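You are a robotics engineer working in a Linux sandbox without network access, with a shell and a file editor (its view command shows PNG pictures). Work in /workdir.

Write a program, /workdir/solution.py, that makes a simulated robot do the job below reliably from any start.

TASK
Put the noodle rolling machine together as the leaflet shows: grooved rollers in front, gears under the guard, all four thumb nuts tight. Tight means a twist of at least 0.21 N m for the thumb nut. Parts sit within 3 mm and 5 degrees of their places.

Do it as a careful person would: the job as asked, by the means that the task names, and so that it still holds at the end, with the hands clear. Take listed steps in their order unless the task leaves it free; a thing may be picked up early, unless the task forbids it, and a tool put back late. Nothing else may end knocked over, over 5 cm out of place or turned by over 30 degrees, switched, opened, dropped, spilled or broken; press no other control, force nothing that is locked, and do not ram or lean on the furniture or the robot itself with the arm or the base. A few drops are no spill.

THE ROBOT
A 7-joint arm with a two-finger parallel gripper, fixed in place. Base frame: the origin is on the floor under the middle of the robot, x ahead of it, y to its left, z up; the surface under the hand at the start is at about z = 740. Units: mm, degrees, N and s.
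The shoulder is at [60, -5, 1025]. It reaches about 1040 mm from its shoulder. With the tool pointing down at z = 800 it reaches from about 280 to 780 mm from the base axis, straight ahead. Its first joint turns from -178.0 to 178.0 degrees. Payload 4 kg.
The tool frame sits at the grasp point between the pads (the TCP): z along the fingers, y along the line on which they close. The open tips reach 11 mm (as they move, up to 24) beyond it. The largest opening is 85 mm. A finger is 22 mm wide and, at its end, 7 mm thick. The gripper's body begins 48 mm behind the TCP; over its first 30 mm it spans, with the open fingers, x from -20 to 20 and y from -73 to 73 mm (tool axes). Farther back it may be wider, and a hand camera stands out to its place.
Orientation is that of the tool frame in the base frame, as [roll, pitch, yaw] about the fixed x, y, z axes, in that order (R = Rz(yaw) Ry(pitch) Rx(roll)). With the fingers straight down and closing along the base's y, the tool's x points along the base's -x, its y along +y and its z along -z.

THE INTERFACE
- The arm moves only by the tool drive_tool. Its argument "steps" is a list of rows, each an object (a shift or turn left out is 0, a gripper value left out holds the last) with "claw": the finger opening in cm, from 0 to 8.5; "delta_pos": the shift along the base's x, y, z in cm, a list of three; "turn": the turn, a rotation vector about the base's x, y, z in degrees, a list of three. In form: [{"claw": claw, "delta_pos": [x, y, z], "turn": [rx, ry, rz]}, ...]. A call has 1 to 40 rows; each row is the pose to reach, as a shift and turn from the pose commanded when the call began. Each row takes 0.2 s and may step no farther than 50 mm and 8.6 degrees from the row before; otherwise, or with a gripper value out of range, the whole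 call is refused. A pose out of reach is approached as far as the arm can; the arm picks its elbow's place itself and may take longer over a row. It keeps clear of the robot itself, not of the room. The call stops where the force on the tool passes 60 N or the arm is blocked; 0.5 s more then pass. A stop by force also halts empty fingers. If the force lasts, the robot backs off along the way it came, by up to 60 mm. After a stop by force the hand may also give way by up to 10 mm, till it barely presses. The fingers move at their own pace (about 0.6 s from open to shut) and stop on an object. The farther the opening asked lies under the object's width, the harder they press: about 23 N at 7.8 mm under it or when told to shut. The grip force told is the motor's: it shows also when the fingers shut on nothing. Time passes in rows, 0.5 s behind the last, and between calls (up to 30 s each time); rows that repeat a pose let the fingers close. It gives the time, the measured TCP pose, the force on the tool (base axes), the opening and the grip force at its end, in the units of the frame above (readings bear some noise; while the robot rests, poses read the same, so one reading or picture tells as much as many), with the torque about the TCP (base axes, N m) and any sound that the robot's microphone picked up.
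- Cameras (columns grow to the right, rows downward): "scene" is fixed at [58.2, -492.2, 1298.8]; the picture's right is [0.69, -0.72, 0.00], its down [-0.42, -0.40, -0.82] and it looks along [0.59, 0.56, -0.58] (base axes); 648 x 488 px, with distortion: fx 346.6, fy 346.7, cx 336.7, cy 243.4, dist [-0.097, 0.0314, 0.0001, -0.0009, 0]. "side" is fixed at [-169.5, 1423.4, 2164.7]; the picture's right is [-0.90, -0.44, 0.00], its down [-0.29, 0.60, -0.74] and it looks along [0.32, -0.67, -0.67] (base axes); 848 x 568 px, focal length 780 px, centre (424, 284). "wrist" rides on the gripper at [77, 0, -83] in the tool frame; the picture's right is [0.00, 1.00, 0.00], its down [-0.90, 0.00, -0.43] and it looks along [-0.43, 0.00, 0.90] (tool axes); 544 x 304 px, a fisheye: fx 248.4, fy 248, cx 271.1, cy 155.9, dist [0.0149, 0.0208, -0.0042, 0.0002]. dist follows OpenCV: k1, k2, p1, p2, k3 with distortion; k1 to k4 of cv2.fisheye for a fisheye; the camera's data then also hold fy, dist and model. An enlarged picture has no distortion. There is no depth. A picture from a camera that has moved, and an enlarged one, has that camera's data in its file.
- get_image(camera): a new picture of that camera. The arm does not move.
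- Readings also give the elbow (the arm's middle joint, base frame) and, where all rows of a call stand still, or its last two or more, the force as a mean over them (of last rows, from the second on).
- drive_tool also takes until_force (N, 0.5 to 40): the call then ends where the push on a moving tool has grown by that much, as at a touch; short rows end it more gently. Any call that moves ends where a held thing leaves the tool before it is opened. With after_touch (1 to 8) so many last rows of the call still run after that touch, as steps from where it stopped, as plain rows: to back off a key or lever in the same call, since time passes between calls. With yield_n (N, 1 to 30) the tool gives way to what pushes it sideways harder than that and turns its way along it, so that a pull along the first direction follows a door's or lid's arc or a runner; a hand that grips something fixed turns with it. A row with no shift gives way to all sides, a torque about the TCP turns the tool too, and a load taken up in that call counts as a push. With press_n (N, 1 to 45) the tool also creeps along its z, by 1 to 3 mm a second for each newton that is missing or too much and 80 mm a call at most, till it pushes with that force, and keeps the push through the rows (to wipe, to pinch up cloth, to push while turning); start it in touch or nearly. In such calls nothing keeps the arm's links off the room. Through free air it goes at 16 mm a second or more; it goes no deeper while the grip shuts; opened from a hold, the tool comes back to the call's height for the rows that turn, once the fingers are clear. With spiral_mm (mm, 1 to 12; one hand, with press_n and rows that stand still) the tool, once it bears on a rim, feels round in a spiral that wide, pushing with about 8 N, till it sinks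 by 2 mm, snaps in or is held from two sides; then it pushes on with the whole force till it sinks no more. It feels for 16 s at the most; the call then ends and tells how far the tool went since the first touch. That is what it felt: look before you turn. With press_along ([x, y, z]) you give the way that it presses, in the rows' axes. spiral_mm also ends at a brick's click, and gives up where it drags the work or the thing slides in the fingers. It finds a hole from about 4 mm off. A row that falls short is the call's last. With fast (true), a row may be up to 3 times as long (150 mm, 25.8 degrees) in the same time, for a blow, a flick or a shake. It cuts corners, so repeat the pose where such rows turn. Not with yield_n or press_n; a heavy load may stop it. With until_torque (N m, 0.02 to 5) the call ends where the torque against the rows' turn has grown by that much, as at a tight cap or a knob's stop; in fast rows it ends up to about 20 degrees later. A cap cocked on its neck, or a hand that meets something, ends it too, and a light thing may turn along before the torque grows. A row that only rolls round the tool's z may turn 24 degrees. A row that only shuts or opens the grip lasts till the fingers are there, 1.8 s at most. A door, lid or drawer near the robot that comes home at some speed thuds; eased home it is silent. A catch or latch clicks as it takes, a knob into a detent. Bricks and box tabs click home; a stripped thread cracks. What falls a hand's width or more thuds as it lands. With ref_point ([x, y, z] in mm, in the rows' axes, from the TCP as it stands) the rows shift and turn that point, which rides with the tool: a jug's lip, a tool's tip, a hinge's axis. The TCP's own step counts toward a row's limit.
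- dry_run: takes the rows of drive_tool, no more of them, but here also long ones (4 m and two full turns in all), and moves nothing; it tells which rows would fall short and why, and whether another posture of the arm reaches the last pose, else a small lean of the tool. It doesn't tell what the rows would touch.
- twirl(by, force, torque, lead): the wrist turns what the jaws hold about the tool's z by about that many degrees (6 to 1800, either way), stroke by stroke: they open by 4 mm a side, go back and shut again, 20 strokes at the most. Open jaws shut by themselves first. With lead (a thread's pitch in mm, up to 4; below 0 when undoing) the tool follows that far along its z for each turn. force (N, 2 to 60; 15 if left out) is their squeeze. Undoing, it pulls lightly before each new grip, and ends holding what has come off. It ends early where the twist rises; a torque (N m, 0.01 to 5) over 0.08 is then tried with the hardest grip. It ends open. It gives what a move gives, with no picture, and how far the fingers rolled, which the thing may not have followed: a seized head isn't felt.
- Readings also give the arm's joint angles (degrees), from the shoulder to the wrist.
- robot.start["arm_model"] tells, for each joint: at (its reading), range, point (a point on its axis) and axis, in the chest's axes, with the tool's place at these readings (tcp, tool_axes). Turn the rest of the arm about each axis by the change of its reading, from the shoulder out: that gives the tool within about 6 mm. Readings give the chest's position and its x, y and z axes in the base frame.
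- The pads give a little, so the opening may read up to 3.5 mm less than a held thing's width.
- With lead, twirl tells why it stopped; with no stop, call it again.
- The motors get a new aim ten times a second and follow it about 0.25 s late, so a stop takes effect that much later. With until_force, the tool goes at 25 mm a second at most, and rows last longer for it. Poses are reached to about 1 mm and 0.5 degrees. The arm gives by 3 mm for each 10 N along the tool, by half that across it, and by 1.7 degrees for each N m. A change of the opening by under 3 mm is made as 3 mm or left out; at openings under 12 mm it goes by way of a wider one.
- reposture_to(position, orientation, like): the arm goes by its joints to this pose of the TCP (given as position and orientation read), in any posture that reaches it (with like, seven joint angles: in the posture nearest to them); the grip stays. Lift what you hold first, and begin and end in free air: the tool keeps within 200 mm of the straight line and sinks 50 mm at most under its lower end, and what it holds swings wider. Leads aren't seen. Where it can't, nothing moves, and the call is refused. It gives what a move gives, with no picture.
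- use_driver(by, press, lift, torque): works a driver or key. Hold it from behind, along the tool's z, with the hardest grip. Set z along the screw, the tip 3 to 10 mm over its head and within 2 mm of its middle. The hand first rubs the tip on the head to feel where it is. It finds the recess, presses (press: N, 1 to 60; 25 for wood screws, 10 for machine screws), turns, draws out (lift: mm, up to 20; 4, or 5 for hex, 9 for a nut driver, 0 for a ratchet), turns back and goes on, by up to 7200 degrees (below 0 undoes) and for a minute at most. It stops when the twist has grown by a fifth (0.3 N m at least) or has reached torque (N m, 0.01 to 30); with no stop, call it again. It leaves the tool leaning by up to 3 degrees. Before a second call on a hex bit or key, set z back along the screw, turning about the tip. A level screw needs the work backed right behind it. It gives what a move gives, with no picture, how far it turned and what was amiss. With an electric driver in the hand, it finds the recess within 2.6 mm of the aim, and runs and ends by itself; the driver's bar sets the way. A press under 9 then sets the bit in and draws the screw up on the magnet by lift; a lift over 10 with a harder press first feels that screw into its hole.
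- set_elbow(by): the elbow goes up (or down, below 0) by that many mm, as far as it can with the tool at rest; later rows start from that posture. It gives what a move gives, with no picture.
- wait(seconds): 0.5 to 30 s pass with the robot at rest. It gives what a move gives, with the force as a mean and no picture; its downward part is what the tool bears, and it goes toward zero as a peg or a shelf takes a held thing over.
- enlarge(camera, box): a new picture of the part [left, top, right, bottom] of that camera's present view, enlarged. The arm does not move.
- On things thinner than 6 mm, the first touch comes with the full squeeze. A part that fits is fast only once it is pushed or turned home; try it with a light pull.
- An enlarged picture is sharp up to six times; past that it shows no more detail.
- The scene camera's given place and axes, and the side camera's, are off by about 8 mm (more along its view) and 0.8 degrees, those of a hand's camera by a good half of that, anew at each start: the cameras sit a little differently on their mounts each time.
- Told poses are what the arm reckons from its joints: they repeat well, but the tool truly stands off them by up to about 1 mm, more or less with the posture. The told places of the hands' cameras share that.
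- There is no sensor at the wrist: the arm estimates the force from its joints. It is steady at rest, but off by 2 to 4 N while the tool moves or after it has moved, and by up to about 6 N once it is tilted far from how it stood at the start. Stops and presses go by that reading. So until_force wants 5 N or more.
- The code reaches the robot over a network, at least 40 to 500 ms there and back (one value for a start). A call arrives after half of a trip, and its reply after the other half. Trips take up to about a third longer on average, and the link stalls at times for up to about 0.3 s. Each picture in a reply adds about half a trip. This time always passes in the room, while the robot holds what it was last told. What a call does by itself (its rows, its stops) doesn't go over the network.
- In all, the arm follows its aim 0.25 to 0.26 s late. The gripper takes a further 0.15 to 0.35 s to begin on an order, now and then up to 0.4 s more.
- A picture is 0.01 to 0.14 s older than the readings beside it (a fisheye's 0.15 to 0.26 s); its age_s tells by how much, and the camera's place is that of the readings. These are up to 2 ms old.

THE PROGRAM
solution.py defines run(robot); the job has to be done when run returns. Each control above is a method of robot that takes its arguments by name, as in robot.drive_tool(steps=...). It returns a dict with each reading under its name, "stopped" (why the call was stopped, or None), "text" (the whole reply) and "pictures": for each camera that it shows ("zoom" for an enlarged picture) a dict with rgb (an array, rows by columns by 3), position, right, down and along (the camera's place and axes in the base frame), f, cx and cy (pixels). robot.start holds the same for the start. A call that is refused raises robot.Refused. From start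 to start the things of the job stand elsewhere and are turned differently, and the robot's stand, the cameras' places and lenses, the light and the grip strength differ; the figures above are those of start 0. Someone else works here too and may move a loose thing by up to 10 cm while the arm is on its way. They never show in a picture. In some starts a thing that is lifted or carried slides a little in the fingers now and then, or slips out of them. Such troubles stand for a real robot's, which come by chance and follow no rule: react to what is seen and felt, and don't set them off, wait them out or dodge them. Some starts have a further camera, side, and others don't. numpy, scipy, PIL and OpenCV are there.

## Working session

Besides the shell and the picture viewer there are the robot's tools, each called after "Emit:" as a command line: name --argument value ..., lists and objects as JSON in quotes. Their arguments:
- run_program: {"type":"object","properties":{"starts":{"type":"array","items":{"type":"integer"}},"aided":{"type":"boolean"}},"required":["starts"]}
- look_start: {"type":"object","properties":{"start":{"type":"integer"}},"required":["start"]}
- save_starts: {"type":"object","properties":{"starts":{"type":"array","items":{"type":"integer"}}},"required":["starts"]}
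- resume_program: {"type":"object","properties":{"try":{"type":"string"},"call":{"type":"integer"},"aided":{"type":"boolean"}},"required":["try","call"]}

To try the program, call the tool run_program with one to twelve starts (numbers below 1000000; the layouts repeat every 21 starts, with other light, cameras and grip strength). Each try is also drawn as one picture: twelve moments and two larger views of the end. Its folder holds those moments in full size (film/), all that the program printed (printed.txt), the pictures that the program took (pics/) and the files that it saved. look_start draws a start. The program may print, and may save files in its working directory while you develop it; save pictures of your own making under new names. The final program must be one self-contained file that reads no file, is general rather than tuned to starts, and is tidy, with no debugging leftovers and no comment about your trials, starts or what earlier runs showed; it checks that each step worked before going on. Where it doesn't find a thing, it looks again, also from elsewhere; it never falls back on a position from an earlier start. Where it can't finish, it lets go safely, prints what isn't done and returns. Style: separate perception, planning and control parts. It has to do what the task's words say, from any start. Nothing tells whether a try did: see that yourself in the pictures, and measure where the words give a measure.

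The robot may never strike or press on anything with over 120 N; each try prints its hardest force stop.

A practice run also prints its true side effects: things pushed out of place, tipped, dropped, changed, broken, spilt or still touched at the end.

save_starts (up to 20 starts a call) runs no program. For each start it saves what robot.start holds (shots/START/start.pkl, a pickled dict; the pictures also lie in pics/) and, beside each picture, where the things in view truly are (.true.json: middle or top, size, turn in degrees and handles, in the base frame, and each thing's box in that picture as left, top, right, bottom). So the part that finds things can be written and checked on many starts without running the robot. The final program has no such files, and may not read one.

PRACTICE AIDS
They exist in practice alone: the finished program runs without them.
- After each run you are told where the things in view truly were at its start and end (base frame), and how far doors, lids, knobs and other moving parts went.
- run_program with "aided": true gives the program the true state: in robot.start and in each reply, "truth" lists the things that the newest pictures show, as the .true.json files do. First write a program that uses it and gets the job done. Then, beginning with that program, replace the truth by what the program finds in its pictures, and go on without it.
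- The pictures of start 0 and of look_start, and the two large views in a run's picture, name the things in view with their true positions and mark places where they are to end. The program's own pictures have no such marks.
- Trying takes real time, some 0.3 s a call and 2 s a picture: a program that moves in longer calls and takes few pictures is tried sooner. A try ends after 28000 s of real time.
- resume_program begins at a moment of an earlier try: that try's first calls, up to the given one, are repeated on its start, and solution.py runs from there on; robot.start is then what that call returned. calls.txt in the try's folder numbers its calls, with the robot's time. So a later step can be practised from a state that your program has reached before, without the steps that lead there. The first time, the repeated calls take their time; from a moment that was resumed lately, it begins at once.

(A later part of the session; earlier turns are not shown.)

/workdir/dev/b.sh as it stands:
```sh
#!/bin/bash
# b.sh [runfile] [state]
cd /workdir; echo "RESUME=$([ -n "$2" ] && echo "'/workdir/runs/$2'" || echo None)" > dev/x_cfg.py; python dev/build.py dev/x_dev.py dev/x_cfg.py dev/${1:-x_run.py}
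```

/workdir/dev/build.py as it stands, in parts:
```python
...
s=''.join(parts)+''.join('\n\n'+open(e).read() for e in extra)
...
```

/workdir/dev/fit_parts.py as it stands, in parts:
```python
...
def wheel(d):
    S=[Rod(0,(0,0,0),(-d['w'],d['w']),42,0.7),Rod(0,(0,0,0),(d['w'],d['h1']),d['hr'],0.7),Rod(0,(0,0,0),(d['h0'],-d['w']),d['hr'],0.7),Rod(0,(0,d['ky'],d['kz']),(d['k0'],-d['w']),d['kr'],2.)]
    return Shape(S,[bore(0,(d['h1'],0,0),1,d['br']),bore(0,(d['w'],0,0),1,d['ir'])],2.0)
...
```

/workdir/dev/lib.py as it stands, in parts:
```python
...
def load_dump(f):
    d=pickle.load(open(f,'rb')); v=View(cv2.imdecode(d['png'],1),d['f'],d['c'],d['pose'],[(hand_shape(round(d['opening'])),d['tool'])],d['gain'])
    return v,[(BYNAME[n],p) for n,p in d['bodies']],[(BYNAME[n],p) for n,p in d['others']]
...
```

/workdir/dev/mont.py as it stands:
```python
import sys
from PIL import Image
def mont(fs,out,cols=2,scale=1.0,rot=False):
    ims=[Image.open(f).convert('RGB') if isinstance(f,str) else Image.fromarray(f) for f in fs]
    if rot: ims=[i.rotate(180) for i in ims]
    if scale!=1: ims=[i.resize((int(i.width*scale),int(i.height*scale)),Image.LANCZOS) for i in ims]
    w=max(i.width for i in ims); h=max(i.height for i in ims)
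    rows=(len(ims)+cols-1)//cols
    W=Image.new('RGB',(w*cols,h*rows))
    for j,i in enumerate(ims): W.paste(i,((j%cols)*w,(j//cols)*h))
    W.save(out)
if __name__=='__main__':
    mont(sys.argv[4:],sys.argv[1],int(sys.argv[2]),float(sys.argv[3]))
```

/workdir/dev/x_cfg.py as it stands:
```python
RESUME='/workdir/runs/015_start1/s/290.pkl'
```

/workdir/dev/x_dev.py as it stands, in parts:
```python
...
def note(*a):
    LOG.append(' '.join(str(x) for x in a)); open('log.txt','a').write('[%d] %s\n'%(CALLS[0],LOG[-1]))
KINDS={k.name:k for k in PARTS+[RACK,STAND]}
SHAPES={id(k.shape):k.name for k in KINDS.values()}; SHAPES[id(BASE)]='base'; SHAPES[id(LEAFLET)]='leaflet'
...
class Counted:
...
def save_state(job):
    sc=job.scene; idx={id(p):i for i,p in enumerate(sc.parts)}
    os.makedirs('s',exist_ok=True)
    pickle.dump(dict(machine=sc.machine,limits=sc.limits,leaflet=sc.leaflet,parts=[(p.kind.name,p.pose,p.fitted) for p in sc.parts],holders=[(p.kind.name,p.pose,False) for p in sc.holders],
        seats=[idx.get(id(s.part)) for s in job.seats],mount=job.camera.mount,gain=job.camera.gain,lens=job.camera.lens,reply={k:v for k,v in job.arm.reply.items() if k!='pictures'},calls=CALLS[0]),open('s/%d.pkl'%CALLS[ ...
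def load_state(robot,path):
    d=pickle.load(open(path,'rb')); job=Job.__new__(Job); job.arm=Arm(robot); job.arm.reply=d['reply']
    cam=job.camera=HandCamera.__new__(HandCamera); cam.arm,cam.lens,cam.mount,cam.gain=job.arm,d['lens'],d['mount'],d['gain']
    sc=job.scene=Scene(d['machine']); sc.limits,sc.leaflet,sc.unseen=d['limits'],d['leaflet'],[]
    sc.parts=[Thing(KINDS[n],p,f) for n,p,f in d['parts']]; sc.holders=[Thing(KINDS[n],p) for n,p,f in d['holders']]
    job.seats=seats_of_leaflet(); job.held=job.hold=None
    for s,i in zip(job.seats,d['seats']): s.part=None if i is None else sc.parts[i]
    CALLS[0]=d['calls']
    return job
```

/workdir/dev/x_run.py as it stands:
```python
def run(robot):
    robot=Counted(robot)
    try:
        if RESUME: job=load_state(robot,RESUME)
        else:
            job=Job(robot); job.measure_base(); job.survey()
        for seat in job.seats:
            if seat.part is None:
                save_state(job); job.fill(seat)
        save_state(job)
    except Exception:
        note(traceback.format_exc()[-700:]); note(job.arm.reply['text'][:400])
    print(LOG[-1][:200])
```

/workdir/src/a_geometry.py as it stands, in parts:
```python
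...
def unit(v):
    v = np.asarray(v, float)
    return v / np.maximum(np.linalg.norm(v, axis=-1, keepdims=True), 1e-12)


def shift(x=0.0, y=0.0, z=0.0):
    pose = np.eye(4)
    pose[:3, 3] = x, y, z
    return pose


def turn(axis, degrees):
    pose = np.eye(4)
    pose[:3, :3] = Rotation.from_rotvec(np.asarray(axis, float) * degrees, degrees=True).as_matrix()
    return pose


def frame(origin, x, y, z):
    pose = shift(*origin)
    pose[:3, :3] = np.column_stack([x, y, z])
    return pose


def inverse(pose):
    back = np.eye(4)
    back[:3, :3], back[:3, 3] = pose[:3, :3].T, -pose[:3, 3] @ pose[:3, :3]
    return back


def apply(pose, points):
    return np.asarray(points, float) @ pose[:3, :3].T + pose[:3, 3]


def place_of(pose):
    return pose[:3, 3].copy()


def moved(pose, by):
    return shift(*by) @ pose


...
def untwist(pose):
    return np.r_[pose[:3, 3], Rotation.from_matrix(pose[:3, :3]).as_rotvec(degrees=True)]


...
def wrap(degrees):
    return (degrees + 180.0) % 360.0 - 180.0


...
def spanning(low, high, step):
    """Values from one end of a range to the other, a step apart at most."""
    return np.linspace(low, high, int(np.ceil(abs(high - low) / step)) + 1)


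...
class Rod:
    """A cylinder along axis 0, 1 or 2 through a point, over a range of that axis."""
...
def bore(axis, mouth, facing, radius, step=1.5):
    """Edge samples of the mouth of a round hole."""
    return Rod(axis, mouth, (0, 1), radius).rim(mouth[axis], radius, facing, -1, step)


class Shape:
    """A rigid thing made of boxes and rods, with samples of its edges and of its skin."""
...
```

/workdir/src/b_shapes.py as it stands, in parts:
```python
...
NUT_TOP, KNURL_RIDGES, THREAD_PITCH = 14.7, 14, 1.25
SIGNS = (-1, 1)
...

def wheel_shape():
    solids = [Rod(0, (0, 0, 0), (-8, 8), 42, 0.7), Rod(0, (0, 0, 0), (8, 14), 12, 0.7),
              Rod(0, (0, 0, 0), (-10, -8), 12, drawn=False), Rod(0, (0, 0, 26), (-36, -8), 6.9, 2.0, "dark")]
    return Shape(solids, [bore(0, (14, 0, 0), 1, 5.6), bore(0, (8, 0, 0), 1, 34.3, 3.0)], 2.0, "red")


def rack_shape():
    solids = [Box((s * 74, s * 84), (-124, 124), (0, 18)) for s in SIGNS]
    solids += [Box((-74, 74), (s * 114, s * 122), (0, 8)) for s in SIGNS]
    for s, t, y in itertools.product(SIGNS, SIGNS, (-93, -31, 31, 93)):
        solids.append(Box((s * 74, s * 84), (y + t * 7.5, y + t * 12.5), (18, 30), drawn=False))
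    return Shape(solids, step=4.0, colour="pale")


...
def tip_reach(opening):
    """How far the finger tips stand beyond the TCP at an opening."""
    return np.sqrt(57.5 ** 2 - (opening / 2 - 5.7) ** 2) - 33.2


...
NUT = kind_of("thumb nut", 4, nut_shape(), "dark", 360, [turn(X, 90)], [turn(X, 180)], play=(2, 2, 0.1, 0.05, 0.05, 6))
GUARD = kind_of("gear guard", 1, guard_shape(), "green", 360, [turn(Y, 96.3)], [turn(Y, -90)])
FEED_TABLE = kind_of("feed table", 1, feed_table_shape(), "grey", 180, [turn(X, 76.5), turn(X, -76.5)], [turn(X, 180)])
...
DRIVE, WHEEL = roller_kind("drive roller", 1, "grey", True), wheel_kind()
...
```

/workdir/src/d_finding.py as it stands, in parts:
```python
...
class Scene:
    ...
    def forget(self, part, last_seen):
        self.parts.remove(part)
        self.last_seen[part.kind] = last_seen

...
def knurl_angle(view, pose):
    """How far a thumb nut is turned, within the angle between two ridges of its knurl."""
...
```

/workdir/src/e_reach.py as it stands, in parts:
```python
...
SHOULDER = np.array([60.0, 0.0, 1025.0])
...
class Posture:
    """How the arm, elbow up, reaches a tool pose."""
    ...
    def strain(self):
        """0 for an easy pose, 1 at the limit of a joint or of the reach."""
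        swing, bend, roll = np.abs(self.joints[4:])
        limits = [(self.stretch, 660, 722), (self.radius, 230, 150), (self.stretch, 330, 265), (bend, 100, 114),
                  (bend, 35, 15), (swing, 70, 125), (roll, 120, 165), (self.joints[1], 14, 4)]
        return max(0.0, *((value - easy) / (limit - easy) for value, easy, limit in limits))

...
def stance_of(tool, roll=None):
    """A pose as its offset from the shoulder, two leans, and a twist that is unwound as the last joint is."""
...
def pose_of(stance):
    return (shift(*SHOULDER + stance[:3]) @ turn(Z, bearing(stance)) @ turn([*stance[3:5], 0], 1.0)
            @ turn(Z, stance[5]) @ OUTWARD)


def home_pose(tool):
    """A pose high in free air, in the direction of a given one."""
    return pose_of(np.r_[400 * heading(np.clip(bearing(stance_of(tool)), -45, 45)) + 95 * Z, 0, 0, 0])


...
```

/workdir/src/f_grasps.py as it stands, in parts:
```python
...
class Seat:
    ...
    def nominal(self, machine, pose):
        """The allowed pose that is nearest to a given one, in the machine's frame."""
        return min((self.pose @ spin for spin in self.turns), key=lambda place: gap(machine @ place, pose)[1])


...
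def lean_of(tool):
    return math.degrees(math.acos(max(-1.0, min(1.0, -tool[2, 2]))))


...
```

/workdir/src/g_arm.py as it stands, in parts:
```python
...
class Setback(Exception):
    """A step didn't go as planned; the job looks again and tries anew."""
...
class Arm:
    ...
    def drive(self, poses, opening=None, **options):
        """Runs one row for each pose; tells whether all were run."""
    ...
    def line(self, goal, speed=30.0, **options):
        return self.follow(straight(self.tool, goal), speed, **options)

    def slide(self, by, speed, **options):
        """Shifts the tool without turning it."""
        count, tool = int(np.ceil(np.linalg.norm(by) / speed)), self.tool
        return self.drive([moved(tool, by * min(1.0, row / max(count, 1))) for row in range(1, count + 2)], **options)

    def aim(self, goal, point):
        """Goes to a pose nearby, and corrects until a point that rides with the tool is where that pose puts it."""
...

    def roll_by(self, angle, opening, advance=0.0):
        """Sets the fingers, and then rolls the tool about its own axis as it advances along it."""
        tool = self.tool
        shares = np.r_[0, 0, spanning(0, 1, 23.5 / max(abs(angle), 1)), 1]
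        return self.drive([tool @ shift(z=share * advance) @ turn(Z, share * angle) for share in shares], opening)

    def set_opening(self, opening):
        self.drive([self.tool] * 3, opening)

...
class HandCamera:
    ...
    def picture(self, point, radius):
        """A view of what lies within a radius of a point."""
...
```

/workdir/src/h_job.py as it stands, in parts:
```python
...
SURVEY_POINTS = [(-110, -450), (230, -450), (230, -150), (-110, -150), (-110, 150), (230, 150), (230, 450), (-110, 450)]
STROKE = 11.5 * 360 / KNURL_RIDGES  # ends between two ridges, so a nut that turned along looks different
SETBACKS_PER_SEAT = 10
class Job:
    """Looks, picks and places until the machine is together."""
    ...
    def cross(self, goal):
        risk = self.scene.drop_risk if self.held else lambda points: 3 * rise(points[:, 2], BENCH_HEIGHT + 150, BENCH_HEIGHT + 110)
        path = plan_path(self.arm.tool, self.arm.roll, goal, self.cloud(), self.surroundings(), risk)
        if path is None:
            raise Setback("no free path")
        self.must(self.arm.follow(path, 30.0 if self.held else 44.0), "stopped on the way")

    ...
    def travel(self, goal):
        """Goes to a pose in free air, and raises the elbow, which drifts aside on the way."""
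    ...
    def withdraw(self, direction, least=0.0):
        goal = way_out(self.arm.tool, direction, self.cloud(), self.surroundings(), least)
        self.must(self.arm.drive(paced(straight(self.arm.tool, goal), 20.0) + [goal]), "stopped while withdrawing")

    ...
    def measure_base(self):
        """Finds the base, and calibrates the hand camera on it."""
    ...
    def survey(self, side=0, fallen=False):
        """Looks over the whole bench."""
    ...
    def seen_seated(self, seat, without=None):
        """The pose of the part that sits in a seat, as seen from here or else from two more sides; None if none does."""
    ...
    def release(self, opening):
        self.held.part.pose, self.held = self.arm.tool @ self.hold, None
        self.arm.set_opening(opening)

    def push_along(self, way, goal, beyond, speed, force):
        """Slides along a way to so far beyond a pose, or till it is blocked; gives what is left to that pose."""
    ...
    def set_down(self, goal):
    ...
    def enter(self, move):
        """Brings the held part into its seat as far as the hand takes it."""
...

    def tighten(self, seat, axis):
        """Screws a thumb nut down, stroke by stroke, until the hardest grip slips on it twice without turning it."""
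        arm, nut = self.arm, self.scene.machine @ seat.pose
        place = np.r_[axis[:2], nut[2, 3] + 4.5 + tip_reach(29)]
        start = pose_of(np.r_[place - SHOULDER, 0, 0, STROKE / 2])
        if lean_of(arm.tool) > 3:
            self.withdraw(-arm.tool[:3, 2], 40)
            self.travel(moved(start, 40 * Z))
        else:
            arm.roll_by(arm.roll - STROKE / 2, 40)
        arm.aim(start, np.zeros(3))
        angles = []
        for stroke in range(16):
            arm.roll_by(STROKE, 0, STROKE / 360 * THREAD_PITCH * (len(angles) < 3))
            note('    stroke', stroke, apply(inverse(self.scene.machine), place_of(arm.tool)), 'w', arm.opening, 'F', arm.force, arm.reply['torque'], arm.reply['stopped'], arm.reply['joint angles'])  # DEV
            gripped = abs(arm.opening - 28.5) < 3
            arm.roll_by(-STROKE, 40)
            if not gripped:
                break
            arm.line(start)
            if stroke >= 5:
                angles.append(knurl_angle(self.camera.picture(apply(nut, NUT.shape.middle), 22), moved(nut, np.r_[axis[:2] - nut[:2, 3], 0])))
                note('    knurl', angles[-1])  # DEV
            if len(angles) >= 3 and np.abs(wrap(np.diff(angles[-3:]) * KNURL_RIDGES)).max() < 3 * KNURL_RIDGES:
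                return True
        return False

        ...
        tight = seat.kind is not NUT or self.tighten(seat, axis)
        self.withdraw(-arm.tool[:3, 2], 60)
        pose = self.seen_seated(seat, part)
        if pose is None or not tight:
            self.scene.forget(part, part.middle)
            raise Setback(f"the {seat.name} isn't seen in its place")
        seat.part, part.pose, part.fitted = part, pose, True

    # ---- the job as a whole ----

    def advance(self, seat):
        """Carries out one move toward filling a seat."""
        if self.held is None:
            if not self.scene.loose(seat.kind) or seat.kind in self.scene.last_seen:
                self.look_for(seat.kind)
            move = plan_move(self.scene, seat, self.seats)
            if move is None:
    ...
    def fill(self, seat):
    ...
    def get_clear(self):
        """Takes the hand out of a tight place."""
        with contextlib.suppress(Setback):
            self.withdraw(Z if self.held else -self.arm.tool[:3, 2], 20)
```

View /workdir/runs/022_start1/film.png

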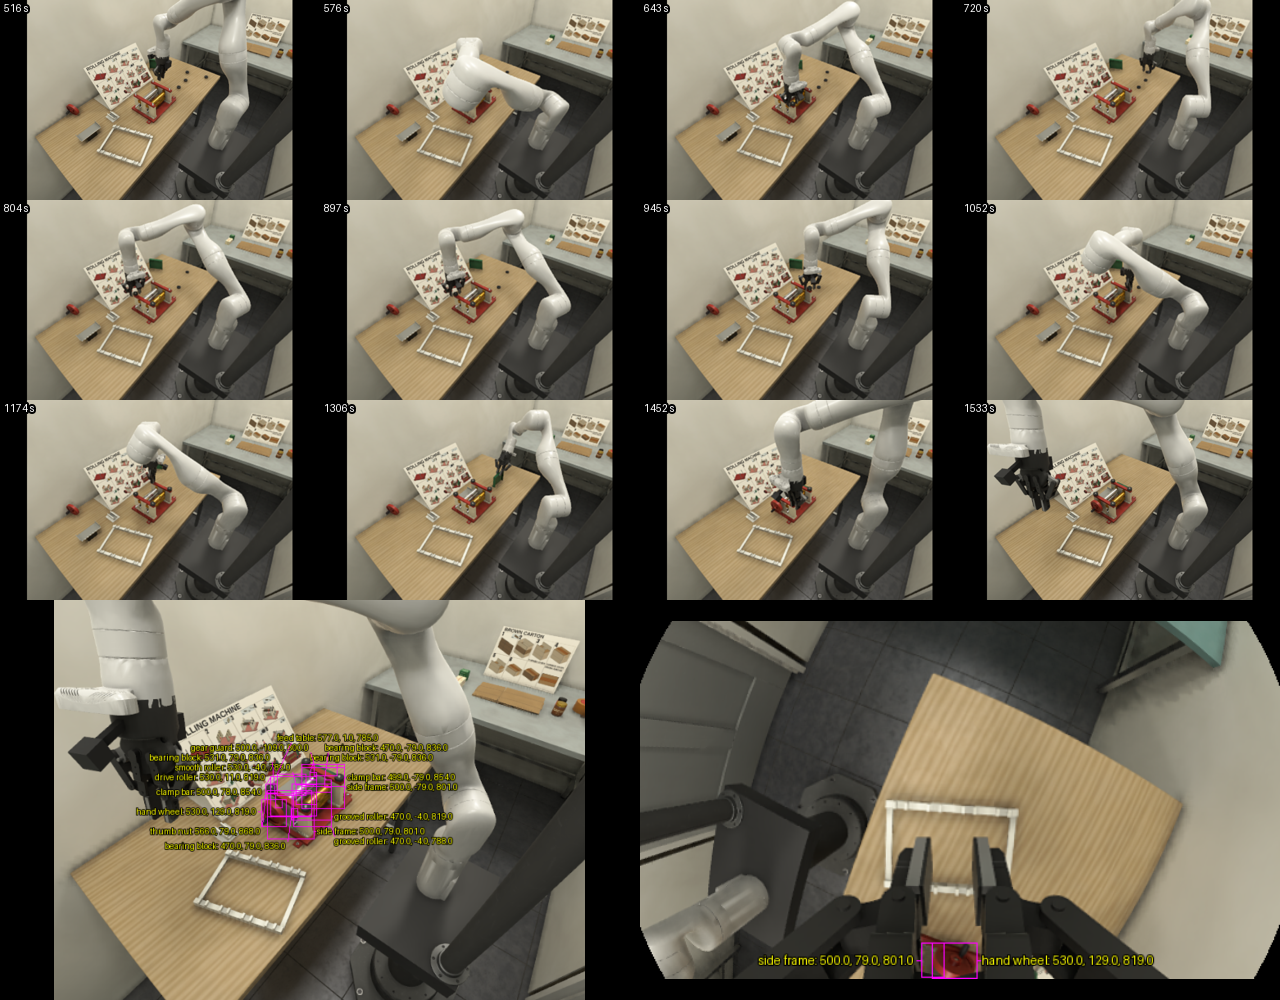

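```bash
cd /workdir; grep stroke runs/022_start1/log.txt | head -13 | cut -c1-200; sed -n 14,40p runs/022_start1/q.txt | cut -c1-190; ls -la --time-style=full-iso runs/022_start1/s | tail -9; ls runs/022_start1; cat runs/022_start1/printed.txt | tail -5
```

```text
[316]     stroke 0 [-66.   79.  133.9] w 28.1 F [ 2.5  0.3 -1.5] [0.18, 0.06, -0.15] None [63.3, 51.5, 90.1, 114.1, -54.3, 75.5, -89.6]
[319]     stroke 1 [-66.4  78.8 133.6] w 28.1 F [ 0.1 -5.  -0.7] [0.16, -0.11, -0.02] None [63.3, 55.8, 94.6, 114.3, -57.3, 80.3, -86.6]
[322]     stroke 2 [-65.9  79.1 133.5] w 28.3 F [-3.8 -2.4 -0.7] [0.19, -0.16, 0.0] None [63.5, 57.7, 96.1, 113.9, -58.0, 82.1, -86.5]
[325]     stroke 3 [-66.   79.1 133.2] w 28.3 F [-2.  -0.1 -1.5] [-0.19, 0.03, -0.18] None [63.7, 52.3, 90.7, 114.0, -54.5, 75.8, -89.8]
[328]     stroke 4 [-65.5  79.5 133.2] w 28.8 F [-3.1  0.6 -1.3] [-0.14, 0.0, -0.15] None [63.5, 53.7, 91.9, 113.6, -55.3, 77.7, -89.3]
[331]     stroke 5 [-66.5  78.9 133.5] w 28.8 F [-0.7 -2.4 -0.2] [0.04, 0.11, -0.02] None [63.8, 55.5, 94.2, 114.2, -56.8, 79.5, -87.6]
[335]     stroke 6 [-66.1  79.1 132.6] w 28.8 F [-2.  -1.2 -1.1] [-0.22, -0.02, -0.09] None [63.9, 54.2, 92.7, 114.3, -56.0, 77.6, -88.5]
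[339]     stroke 7 [-65.7  79.2 135.1] w 28.3 F [-2.9  0.   3.9] [-0.17, -0.28, 0.24] None [63.5, 55.7, 94.3, 113.5, -56.5, 80.4, -87.2]
[343]     stroke 8 [-67.4  77.9 132.3] w 28.1 F [-3.3 -4.2 -2.3] [-0.1, 0.22, 0.16] None [64.0, 54.3, 92.8, 114.3, -55.8, 77.6, -88.4]
[347]     stroke 9 [-67.   78.  132.4] w 28.3 F [-4.9 -2.8 -1.6] [-0.21, 0.05, -0.12] None [63.8, 54.2, 92.6, 114.2, -55.7, 77.7, -88.8]
[351]     stroke 10 [-66.7  78.5 136.6] w 28.3 F [0.1 0.7 2. ] [-0.09, 0.17, -0.09] None [64.0, 54.0, 92.9, 113.5, -54.9, 78.2, -89.5]
[355]     stroke 11 [-66.7  78.5 132.3] w 28.3 F [-1.7 -4.7 -3.3] [-0.16, 0.1, 0.06] None [63.7, 53.9, 92.3, 114.1, -55.6, 77.5, -88.7]
[382]     stroke 0 [ 66.1   79.16 133.53] w 28.3 F [-0.8 -1.7 -1. ] [0.14, 0.0, 0.0] None [45.2, 52.1, 70.3, 88.0, -49.9, 75.8, -108.5]
307 drive_tool t=547.3 [433.9, 78.7, 894.9] [-179.8, -0.2, 29.6] q=[0.5, 22.0, -14.5, 111.3, 7.0, 47.5, 10.9] el=[216.0, -4.0, 1416.0] F=[-1.1, 0.5, -0.2] w=37.7 
308 drive_tool t=550.4 [433.6, 78.6, 894.9] [179.6, 0.2, 166.8] q=[-36.4, 54.8, -87.6, 110.4, 57.3, 76.1, 97.5] el=[327.1, -211.0, 1271.9] F=[-0.7, -0.3, -1.3] w=40.8 
309 drive_tool t=551.8 [434.9, 79.2, 887.9] [-179.9, -0.1, 159.5] q=[-35.5, 54.0, -85.0, 110.3, 56.7, 74.4, 91.1] el=[328.1, -205.0, 1277.0] F=[-0.3, 0.4, -0.8] w=40.8 
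310 drive_tool t=553.0 [433.9, 78.6, 887.7] [-179.9, -0.1, 159.5] q=[-35.7, 54.0, -85.0, 110.5, 56.7, 74.4, 91.1] el=[327.0, -204.8, 1277.0] F=[-0.2, 0.0, 0.5] w=40.8 
311 drive_tool t=554.2 [434.1, 79.5, 888.4] [-179.9, -0.1, 160.0] q=[-35.5, 54.0, -85.1, 110.4, 56.7, 74.5, 91.4] el=[327.0, -204.8, 1277.0] F=[-1.1, -0.4, -0.6] w=40.8 
312 drive_tool t=555.2 [434.8, 78.6, 888.2] [-179.9, -0.1, 160.0] q=[-35.6, 54.0, -85.1, 110.3, 56.7, 74.6, 91.6] el=[327.0, -204.8, 1277.0] F=[-2.0, -0.7, -1.4] w=40.8 
313 drive_tool t=556.1 [433.8, 79.6, 888.4] [-179.9, -0.1, 160.0] q=[-35.5, 54.0, -85.1, 110.4, 56.7, 74.5, 91.4] el=[327.0, -204.8, 1277.0] F=[-1.3, 0.3, -1.8] w=40.8 
314 drive_tool t=557.1 [434.7, 78.7, 887.4] [-179.9, -0.1, 160.0] q=[-35.6, 54.1, -85.0, 110.4, 56.8, 74.4, 91.5] el=[327.9, -205.0, 1277.0] F=[-0.4, -0.3, -0.3] w=40.3 
315 drive_tool t=558.1 [433.6, 78.1, 888.4] [-179.9, -0.1, 160.0] q=[-35.8, 53.9, -85.2, 110.5, 56.7, 74.5, 91.6] el=[326.0, -206.1, 1278.0] F=[-0.1, 0.0, -1.2] w=40.8 
316 drive_tool t=563.7 [434.4, 79.1, 887.9] [179.9, 0.3, -135.7] q=[63.3, 51.5, 90.1, 114.1, -54.3, 75.5, -89.6] el=[219.8, 291.9, 1281.8] F=[2.5, 0.3, -1.5] w=28.1 
317 drive_tool t=569.2 [434.2, 78.3, 887.3] [179.5, -0.1, 160.0] q=[-36.3, 55.8, -87.1, 110.8, 58.2, 75.6, 90.4] el=[330.9, -212.9, 1267.0] F=[-0.3, -0.3, -1.3] w=40.1 
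318 drive_tool t=570.4 [434.1, 78.7, 888.3] [-180.0, -0.4, 159.9] q=[-35.9, 55.7, -86.9, 110.3, 57.7, 76.2, 90.5] el=[332.1, -211.0, 1266.9] F=[-0.8, 0.0, -1.9] w=40.1 
319 drive_tool t=575.9 [434.0, 78.9, 887.6] [179.9, 0.5, -136.1] q=[63.3, 55.8, 94.6, 114.3, -57.3, 80.3, -86.6] el=[229.1, 309.1, 1255.9] F=[0.1, -5.0, -0.7] w=28.1 
320 drive_tool t=581.8 [433.5, 79.3, 887.1] [179.1, -0.4, 160.1] q=[-36.6, 57.9, -89.2, 110.9, 59.4, 77.5, 89.2] el=[336.2, -220.1, 1254.1] F=[-0.5, 0.2, -2.2] w=40.1 
321 drive_tool t=583.0 [434.1, 78.6, 888.5] [-179.9, 0.2, 159.5] q=[-35.7, 57.1, -88.6, 110.7, 59.4, 77.9, 88.3] el=[337.1, -214.1, 1259.0] F=[-0.8, 2.4, -1.5] w=40.1 
322 drive_tool t=588.4 [434.5, 79.2, 887.5] [-179.8, 0.0, -136.5] q=[63.5, 57.7, 96.1, 113.9, -58.0, 82.1, -86.5] el=[231.0, 316.1, 1244.9] F=[-3.8, -2.4, -0.7] w=28.3 
323 drive_tool t=593.9 [434.8, 78.5, 886.9] [179.9, 0.0, 159.6] q=[-35.7, 53.8, -84.7, 110.7, 56.8, 73.8, 91.2] el=[326.0, -205.0, 1279.0] F=[-1.4, 0.0, -0.9] w=40.1 
324 drive_tool t=595.1 [434.1, 79.4, 887.8] [180.0, 0.1, 159.5] q=[-35.6, 53.5, -84.7, 110.6, 56.6, 73.8, 91.1] el=[325.0, -203.9, 1280.0] F=[-1.6, 0.2, -1.2] w=40.1 
325 drive_tool t=600.6 [434.4, 79.2, 887.2] [-179.7, -0.1, -135.9] q=[63.7, 52.3, 90.7, 114.0, -54.5, 75.8, -89.8] el=[220.0, 295.9, 1276.9] F=[-2.0, -0.1, -1.5] w=28.3 
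326 drive_tool t=606.2 [433.3, 79.1, 887.0] [180.0, 0.4, 159.8] q=[-35.7, 53.6, -84.9, 111.1, 57.1, 73.7, 90.8] el=[326.0, -205.0, 1278.9] F=[-1.1, 0.6, -0.1] w=40.3 
327 drive_tool t=607.4 [434.9, 78.8, 888.0] [-179.5, 0.2, 159.8] q=[-35.2, 53.7, -84.7, 110.3, 56.7, 74.4, 91.2] el=[327.0, -202.1, 1279.1] F=[-2.1, 1.1, -1.5] w=40.3 
328 drive_tool t=612.9 [434.9, 79.6, 887.2] [-180.0, -0.3, -136.1] q=[63.5, 53.7, 91.9, 113.6, -55.3, 77.7, -89.3] el=[224.1, 301.0, 1268.9] F=[-3.1, 0.6, -1.3] w=28.8 
329 drive_tool t=618.4 [435.2, 78.8, 887.2] [-179.5, -0.4, 159.9] q=[-35.2, 58.2, -89.1, 109.9, 59.6, 79.5, 88.5] el=[342.9, -214.0, 1251.9] F=[-0.1, 0.8, -1.4] w=40.3 
330 drive_tool t=619.5 [433.9, 79.2, 888.9] [179.9, 0.1, 159.5] q=[-35.9, 57.8, -89.5, 110.7, 59.7, 78.7, 87.8] el=[339.0, -215.9, 1254.1] F=[-0.3, 0.7, -1.8] w=40.3 
331 drive_tool t=625.0 [433.9, 79.0, 887.5] [-179.7, 0.1, -136.3] q=[63.8, 55.5, 94.2, 114.2, -56.8, 79.5, -87.6] el=[225.8, 309.1, 1258.0] F=[-0.7, -2.4, -0.2] w=28.8 
332 drive_tool t=630.5 [433.7, 78.7, 887.3] [179.7, 0.1, 159.7] q=[-36.0, 58.1, -89.5, 110.9, 60.0, 78.5, 87.9] el=[340.1, -217.9, 1252.0] F=[-0.5, 0.8, -0.5] w=39.6 
333 drive_tool t=631.7 [434.4, 79.4, 888.1] [179.8, 0.1, 159.6] q=[-35.8, 58.0, -89.5, 110.6, 59.9, 78.6, 87.9] el=[340.0, -216.0, 1253.1] F=[-0.4, 0.9, -1.2] w=39.6 
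drwxr-xr-x 2 agent agent   4096 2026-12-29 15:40:58.050131270 +0000 .
drwxr-xr-x 6 agent agent   4096 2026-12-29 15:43:53.466138669 +0000 ..
-rw-r--r-- 1 agent agent 502190 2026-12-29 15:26:59.610966809 +0000 290.pkl
-rw-r--r-- 1 agent agent 504558 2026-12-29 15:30:22.820095765 +0000 360.pkl
-rw-r--r-- 1 agent agent 504554 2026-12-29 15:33:37.768770583 +0000 422.pkl
-rw-r--r-- 1 agent agent 504559 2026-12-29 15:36:29.158867151 +0000 487.pkl
-rw-r--r-- 1 agent agent 504559 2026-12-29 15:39:17.193876199 +0000 545.pkl
-rw-r--r-- 1 agent agent 504554 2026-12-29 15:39:53.899904223 +0000 566.pkl
-rw-r--r-- 1 agent agent 504561 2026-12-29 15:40:58.052782699 +0000 602.pkl
calls.txt
d
film
film.png
log.txt
pics
printed.txt
q.txt
s
solution.py
force: [-0.3, -0.5, -1.1]
torque: [-0.01, 0.13, -0.16]
gripper_width: 19.7
gripper_force: 0.0
joint angles: [30.5, 28
```

```bash
cd /workdir; python - <<'EOF'
import pickle
d=pickle.load(open('shots/1/start.pkl','rb'))
print(d['arm_model'])
EOF
cat dev/show.py; ls runs/022_start1/d | sed -n 40,70p | tr '\n' ' '
```

```text
{'at': [-54.01, 3.28, 0.15, 90.44, -0.04, 86.25, -125.84], 'range': [[-175.0, 175.0], [-126.0, 126.0], [-175.0, 175.0], [2.0, 145.0], [-175.0, 175.0], [-117.0, 117.0], [-175.0, 175.0]], 'point': [[60.0, 0.0, -128.4], [55.6, -3.2, 0.0], [57.6, -16.6, 210.0], [69.8, -22.6, 420.1], [196.7, -187.5, 406.6], [258.8, -273.1, 399.7], [259.0, -273.0, 232.2]], 'axis': [[0.0, 0.0, 1.0], [0.8091, 0.5876, 0.0], [-0.0336, 0.0463, -0.9984], [0.8107, 0.5855, -0.0002], [-0.5842, 0.809, 0.0648], [0.8107, 0.5854, 0.0006], [-0.0008, 0.0001, 1.0]], 'slides': [False, False, False, False, False, False, False], 'tcp': [259.2, -273.1, 90.2], 'tool_axes': [[-1.0, 0.0, -0.0008], [0.0, 1.0, -0.0001], [0.0008, -0.0001, -1.0]]}
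from lib import *
# show.py run cols scale pattern...
run=glob.glob(f'/workdir/runs/{sys.argv[1]}*')[0]; ims=[]
for pat in sys.argv[4:]:
    for f in sorted(glob.glob(f'{run}/d/{pat}*.pkl')):
        v,B,O=load_dump(f); im=np.ascontiguousarray(draw(v,B,float(sys.argv[3]),others=O)); cv2.putText(im,os.path.basename(f)[:-4],(4,14),0,0.5,(255,255,0),1); ims.append(im)
mont(ims,'/workdir/pics/a.png',int(sys.argv[2]))
040_649_review.pkl 041_654_review.pkl 042_654_review.pkl 043_675_survey.pkl 044_675_survey.pkl 045_675_survey.pkl 046_675_survey.pkl 047_675_survey.pkl 048_675_survey.pkl 049_675_survey.pkl 050_675_survey.pkl 051_694_survey.pkl 052_694_survey.pkl 053_694_survey.pkl 054_694_survey.pkl 055_694_survey.pkl 056_694_survey.pkl 057_694_survey.pkl 058_694_survey.pkl 
```

```bash
cd /workdir; ls shots/1/pics start0/pics; python -c "
import json
d=json.load(open('shots/1/pics/000_scene.true.json')); print(d.keys()); 
for k in d:
    if k!='things': print(k,str(d[k])[:1500])
print([t for t in d['things'] if t['name'] in ('gear guard','hand wheel')])"; ls runs/022_start1/d | sed -n 20,33p | tr '\n' ' '; cd dev; python show.py 022 3 0.62 '0*_589_hold' '0*_590_machine' '0*_602_inspect' '0*_612_machine' '0*_623_inspect' '0*_625_inspect'
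```

```text
shots/1/pics:
000_scene.json
000_scene.png
000_scene.true.json
000_side.json
000_side.png
000_side.true.json
000_wrist.json
000_wrist.png
000_wrist.true.json

start0/pics:
000_scene.json
000_scene.png
000_side.json
000_side.png
000_wrist.json
000_wrist.png
dict_keys(['time_s', 'things'])
time_s 0.0
[{'name': 'gear guard', 'centre': [769.0, -354.0, 786.0], 'size': [28.0, 112.0, 92.0], 'yaw': -67.0, 'tilt': 0, 'foot_top_z': [740.0, 832.0], 'box': [298, 142, 331, 170]}, {'name': 'hand wheel', 'centre': [854.0, 369.0, 782.0], 'size': [50.0, 84.0, 84.0], 'yaw': -72.0, 'tilt': 112, 'foot_top_z': [727.0, 836.0], 'box': [94, 254, 128, 281]}]
020_566_inspect.pkl 021_569_see.pkl 022_575_hold.pkl 023_583_see.pkl 024_589_hold.pkl 025_590_machine.pkl 026_602_inspect.pkl 027_605_see.pkl 028_611_hold.pkl 029_612_machine.pkl 030_623_inspect.pkl 031_625_inspect.pkl 032_628_inspect.pkl 033_634_review.pkl 
```

View /workdir/pics/a.png

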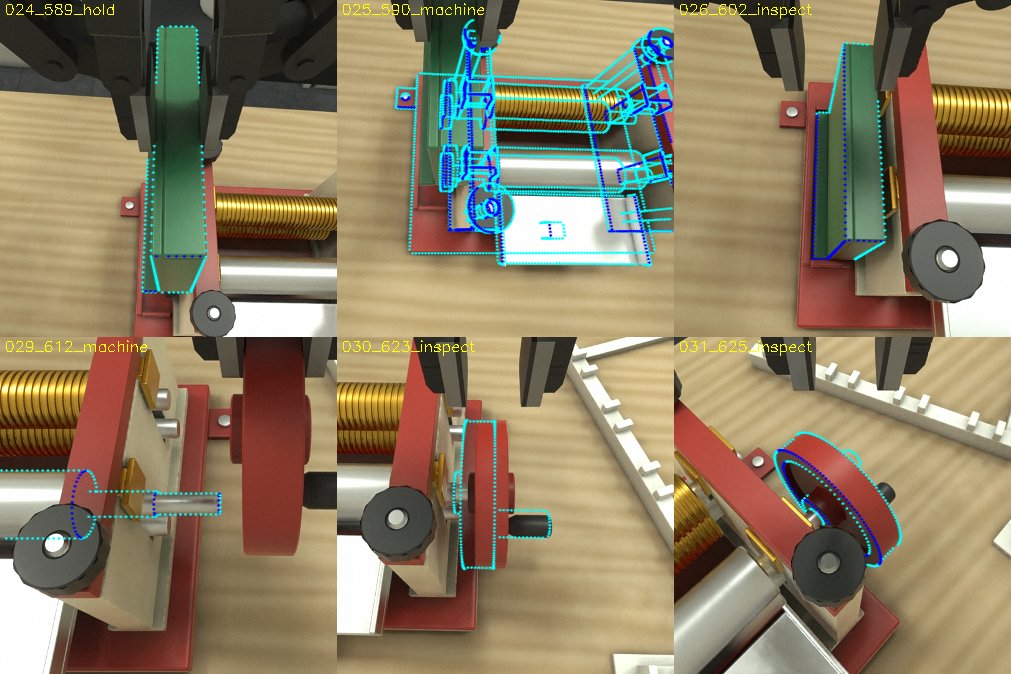

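```bash
cd /workdir/dev; python - <<'EOF'
from lib import *
a=load_dump(glob.glob('/workdir/runs/022*/d/029*')[0])[0].rgb[::-1,::-1]
b=load_dump(glob.glob('/workdir/runs/022*/d/032*')[0])[0].rgb[::-1,::-1]
c=load_dump(glob.glob('/workdir/runs/022*/d/027*')[0])[0].rgb[::-1,::-1]
print(a.shape,b.shape,c.shape)
h,w=a.shape[:2]
mont([cv2.resize(a[int(h*.3):int(h*.7),int(w*.33):int(w*.73)],(420,420),interpolation=cv2.INTER_CUBIC),cv2.resize(b,(420,420)),cv2.resize(c,(420,420))],'/workdir/pics/a.png',3)
EOF
```

```text
(544, 544, 3) (544, 544, 3) (544, 544, 3)
```

View /workdir/pics/a.png

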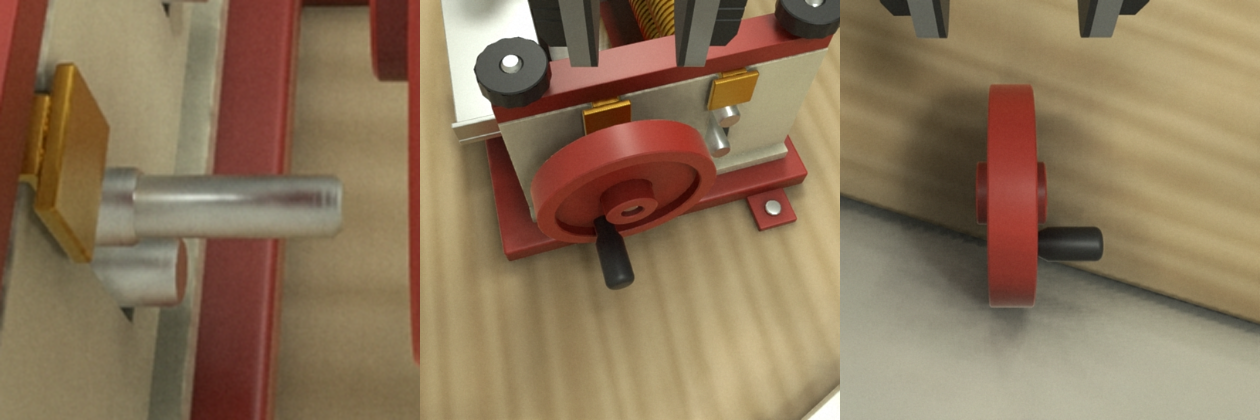

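```bash
cd /workdir; cat > dev/ed.py <<'EOF'
def sub(f,a,b,n=1):
    f='/workdir/'+f; s=open(f).read(); assert a in s,(f,a); open(f,'w').write(s.replace(a,b,n))
def between(f,a,b,new):
    f='/workdir/'+f; s=open(f).read(); i=s.index(a); j=s.index(b,i) if b else len(s); open(f,'w').write(s[:i]+new+s[j:])
EOF
cd dev; python - <<'EOF'
from ed import *
between('src/b_shapes.py','def wheel_shape','def rack_shape','''def wheel_shape():
    solids = [Rod(0, (0, 0, 0), (-8, 8), 42, 0.7), Rod(0, (0, 0, 0), (-14, 14), 12, 0.7),
              Rod(0, (0, 0, 26), (-36, -8), 6.9, 2.0, "dark")]
    marks = [bore(0, (s * x, 0, 0), s, radius, step) for s in SIGNS for x, radius, step in ((14, 5.6, 1.5), (8, 34.3, 3.0))]
    return Shape(solids, marks, 2.0, "red")


''')
between('src/g_arm.py','    def roll_by','    def set_opening','''    def roll_by(self, angle, opening, advance=0.0, end=None):
        """Sets the fingers, and then rolls the tool about its own axis as it advances along it."""
        tool = self.tool
        shares = np.r_[0, spanning(0, 1, 23.5 / max(abs(angle), 1))]
        poses = [tool @ shift(z=share * advance) @ turn(Z, share * angle) for share in shares]
        return self.drive(poses + [poses[-1] if end is None else end], opening)

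''')
sub('src/h_job.py','STROKE = 11.5 *','STROKE = 7.5 *')
between('src/h_job.py','    def tighten','    # ---- the job as a whole','''    def tighten(self, nut):
        """Screws a thumb nut down to a pose, until the hardest grip slips on it twice without turning it."""
        arm, angles = self.arm, []
        start = pose_of(np.r_[place_of(nut) + (4.5 + tip_reach(29)) * Z - SHOULDER, 0, 0, STROKE / 2])
        if lean_of(arm.tool) > 3:
            self.withdraw(-arm.tool[:3, 2], 40)
            self.travel(moved(start, 40 * Z))
        else:
            arm.roll_by(stance_of(arm.tool, arm.roll)[5] - STROKE / 2, 40)
        arm.line(start, 12.0)
        for stroke in range(24):
            arm.roll_by(STROKE, 0, STROKE / 360 * THREAD_PITCH)
            note('    stroke', stroke, apply(inverse(self.scene.machine), place_of(arm.tool)), 'w', arm.opening, 'F', arm.force, arm.reply['torque'], arm.reply['stopped'], arm.reply['joint angles'])  # DEV
            gripped = not arm.reply["stopped"] and abs(arm.opening - 28.5) < 3
            if not gripped:
                arm.set_opening(40)
                return False
            arm.roll_by(-STROKE, 40, end=start)
            if stroke >= 10:
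                angles.append(knurl_angle(self.camera.picture(apply(nut, NUT.shape.middle), 22), nut))
                note('    knurl %.1f' % angles[-1])  # DEV
            if len(angles) >= 3 and np.abs(wrap(np.diff(angles[-3:]) * KNURL_RIDGES)).max() < 4 * KNURL_RIDGES:
                return True
        return False

    def push_home(self, wheel, rest):
        """Takes the wheel by the very top of its rim, where the fingers clear the machine, and slides it along its shaft."""
        arm, axis = self.arm, unit(wheel[:3, 0] * [1, 1, 0])
        top = place_of(wheel) + (36.5 + tip_reach(16)) * Z
        tool = min((frame(top, np.cross(s * axis, -Z), s * axis, -Z) for s in SIGNS), key=lambda pose: Posture(pose).strain())
        self.withdraw(-arm.tool[:3, 2], 30)
        arm.set_opening(25)
        self.travel(moved(tool, 40 * Z))
        arm.aim(moved(tool, 10 * Z), np.zeros(3))
        arm.slide(-10 * Z, 3.0, until_force=8)
        arm.set_opening(0)
        note('  home', arm.opening, untwist(inverse(tool) @ arm.tool), arm.force)  # DEV
        self.push_along(axis, moved(tool, rest * axis), -0.5, 1.5, 7)
        arm.set_opening(21)

    def install(self, move):
        arm, seat, part = self.arm, move.seat, move.part
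        self.enter(move)
        if seat.kind is GUARD:
            arm.slide(-2 * self.scene.machine[:3, 1], 1.0)
        self.release(move.grasp.width + (4 if seat.kind is FEED_TABLE else 8))
        let_go, part.pose = part.pose, self.scene.machine @ seat.nominal(self.scene.machine, part.pose)
        done = seat.kind is not NUT or self.tighten(shift(*let_go[:2, 3], part.pose[2, 3]))
        if seat.kind is WHEEL:
            self.push_home(let_go, np.linalg.norm(place_of(seat.let_go)))
        self.withdraw(-arm.tool[:3, 2], 60)
        pose = self.seen_seated(seat, part)
        if pose is None or not done:
            self.scene.forget(part, part.middle)
            raise Setback(f"the {seat.name} isn't seen in its place")
        seat.part, part.pose, part.fitted = part, pose, True

''')
open('/workdir/src/h_job.py','a').write('''
    def finish(self):
        """Puts back what the hand still holds, and takes the hand away."""
        with contextlib.suppress(Setback, self.arm.robot.Refused):
            if self.held:
                self.set_down(self.held.part.pose)
            if self.scene:
                self.get_clear()
                self.cross(home_pose(self.arm.tool))


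def run(robot):
    job = Job(robot)
    try:
        job.measure_base()
        job.survey()
        for seat in job.seats:
            job.fill(seat)
    except (Impasse, Setback, robot.Refused) as reason:
        print(f"Stopped: {reason}.")
    job.finish()
    left = [seat.name for seat in job.seats if seat.part is None]
    print("Not fitted: " + ", ".join(left) + "." if left else "The machine is together.")
''')
open('x_run.py','w').write('''def run(robot):
    robot=Counted(robot); job=None
    try:
        if RESUME: job=load_state(robot,RESUME)
        else:
            job=Job(robot); job.measure_base(); job.survey()
        for seat in job.seats:
            if seat.part is None:
                save_state(job); job.fill(seat)
        save_state(job); note('ALL DONE')
    except Exception as e:
        note(traceback.format_exc()[-900:]); print('END',seat.name if job and job.scene and job.scene.parts else '',repr(e)[:150])
    job.finish()
''')
sub('dev/x_dev.py',"lens=job.camera.lens,","lens={**job.camera.lens,'rgb':np.zeros(job.camera.lens['rgb'].shape[:2]+(0,))},last_seen={k.name:v for k,v in sc.last_seen.items()},")
sub('dev/x_dev.py',"    job.seats=seats_of","    sc.last_seen={KINDS[k]:v for k,v in d.get('last_seen',{}).items()}\n    job.seats=seats_of")
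sub('dev/x_dev.py',"'[%d] %s\\n'%(CALLS[0],LOG[-1])","'[%d] %s\\n'%(CALLS[0],LOG[-1].replace('stopped in row','row').replace('the force on the tool changed by as much as was asked; the commanded pose now lies on the row\\'s line, as far along as the tool got','force'))")
EOF
cd ..; dev/b.sh x_run.py
```

```text
2101 lines
```

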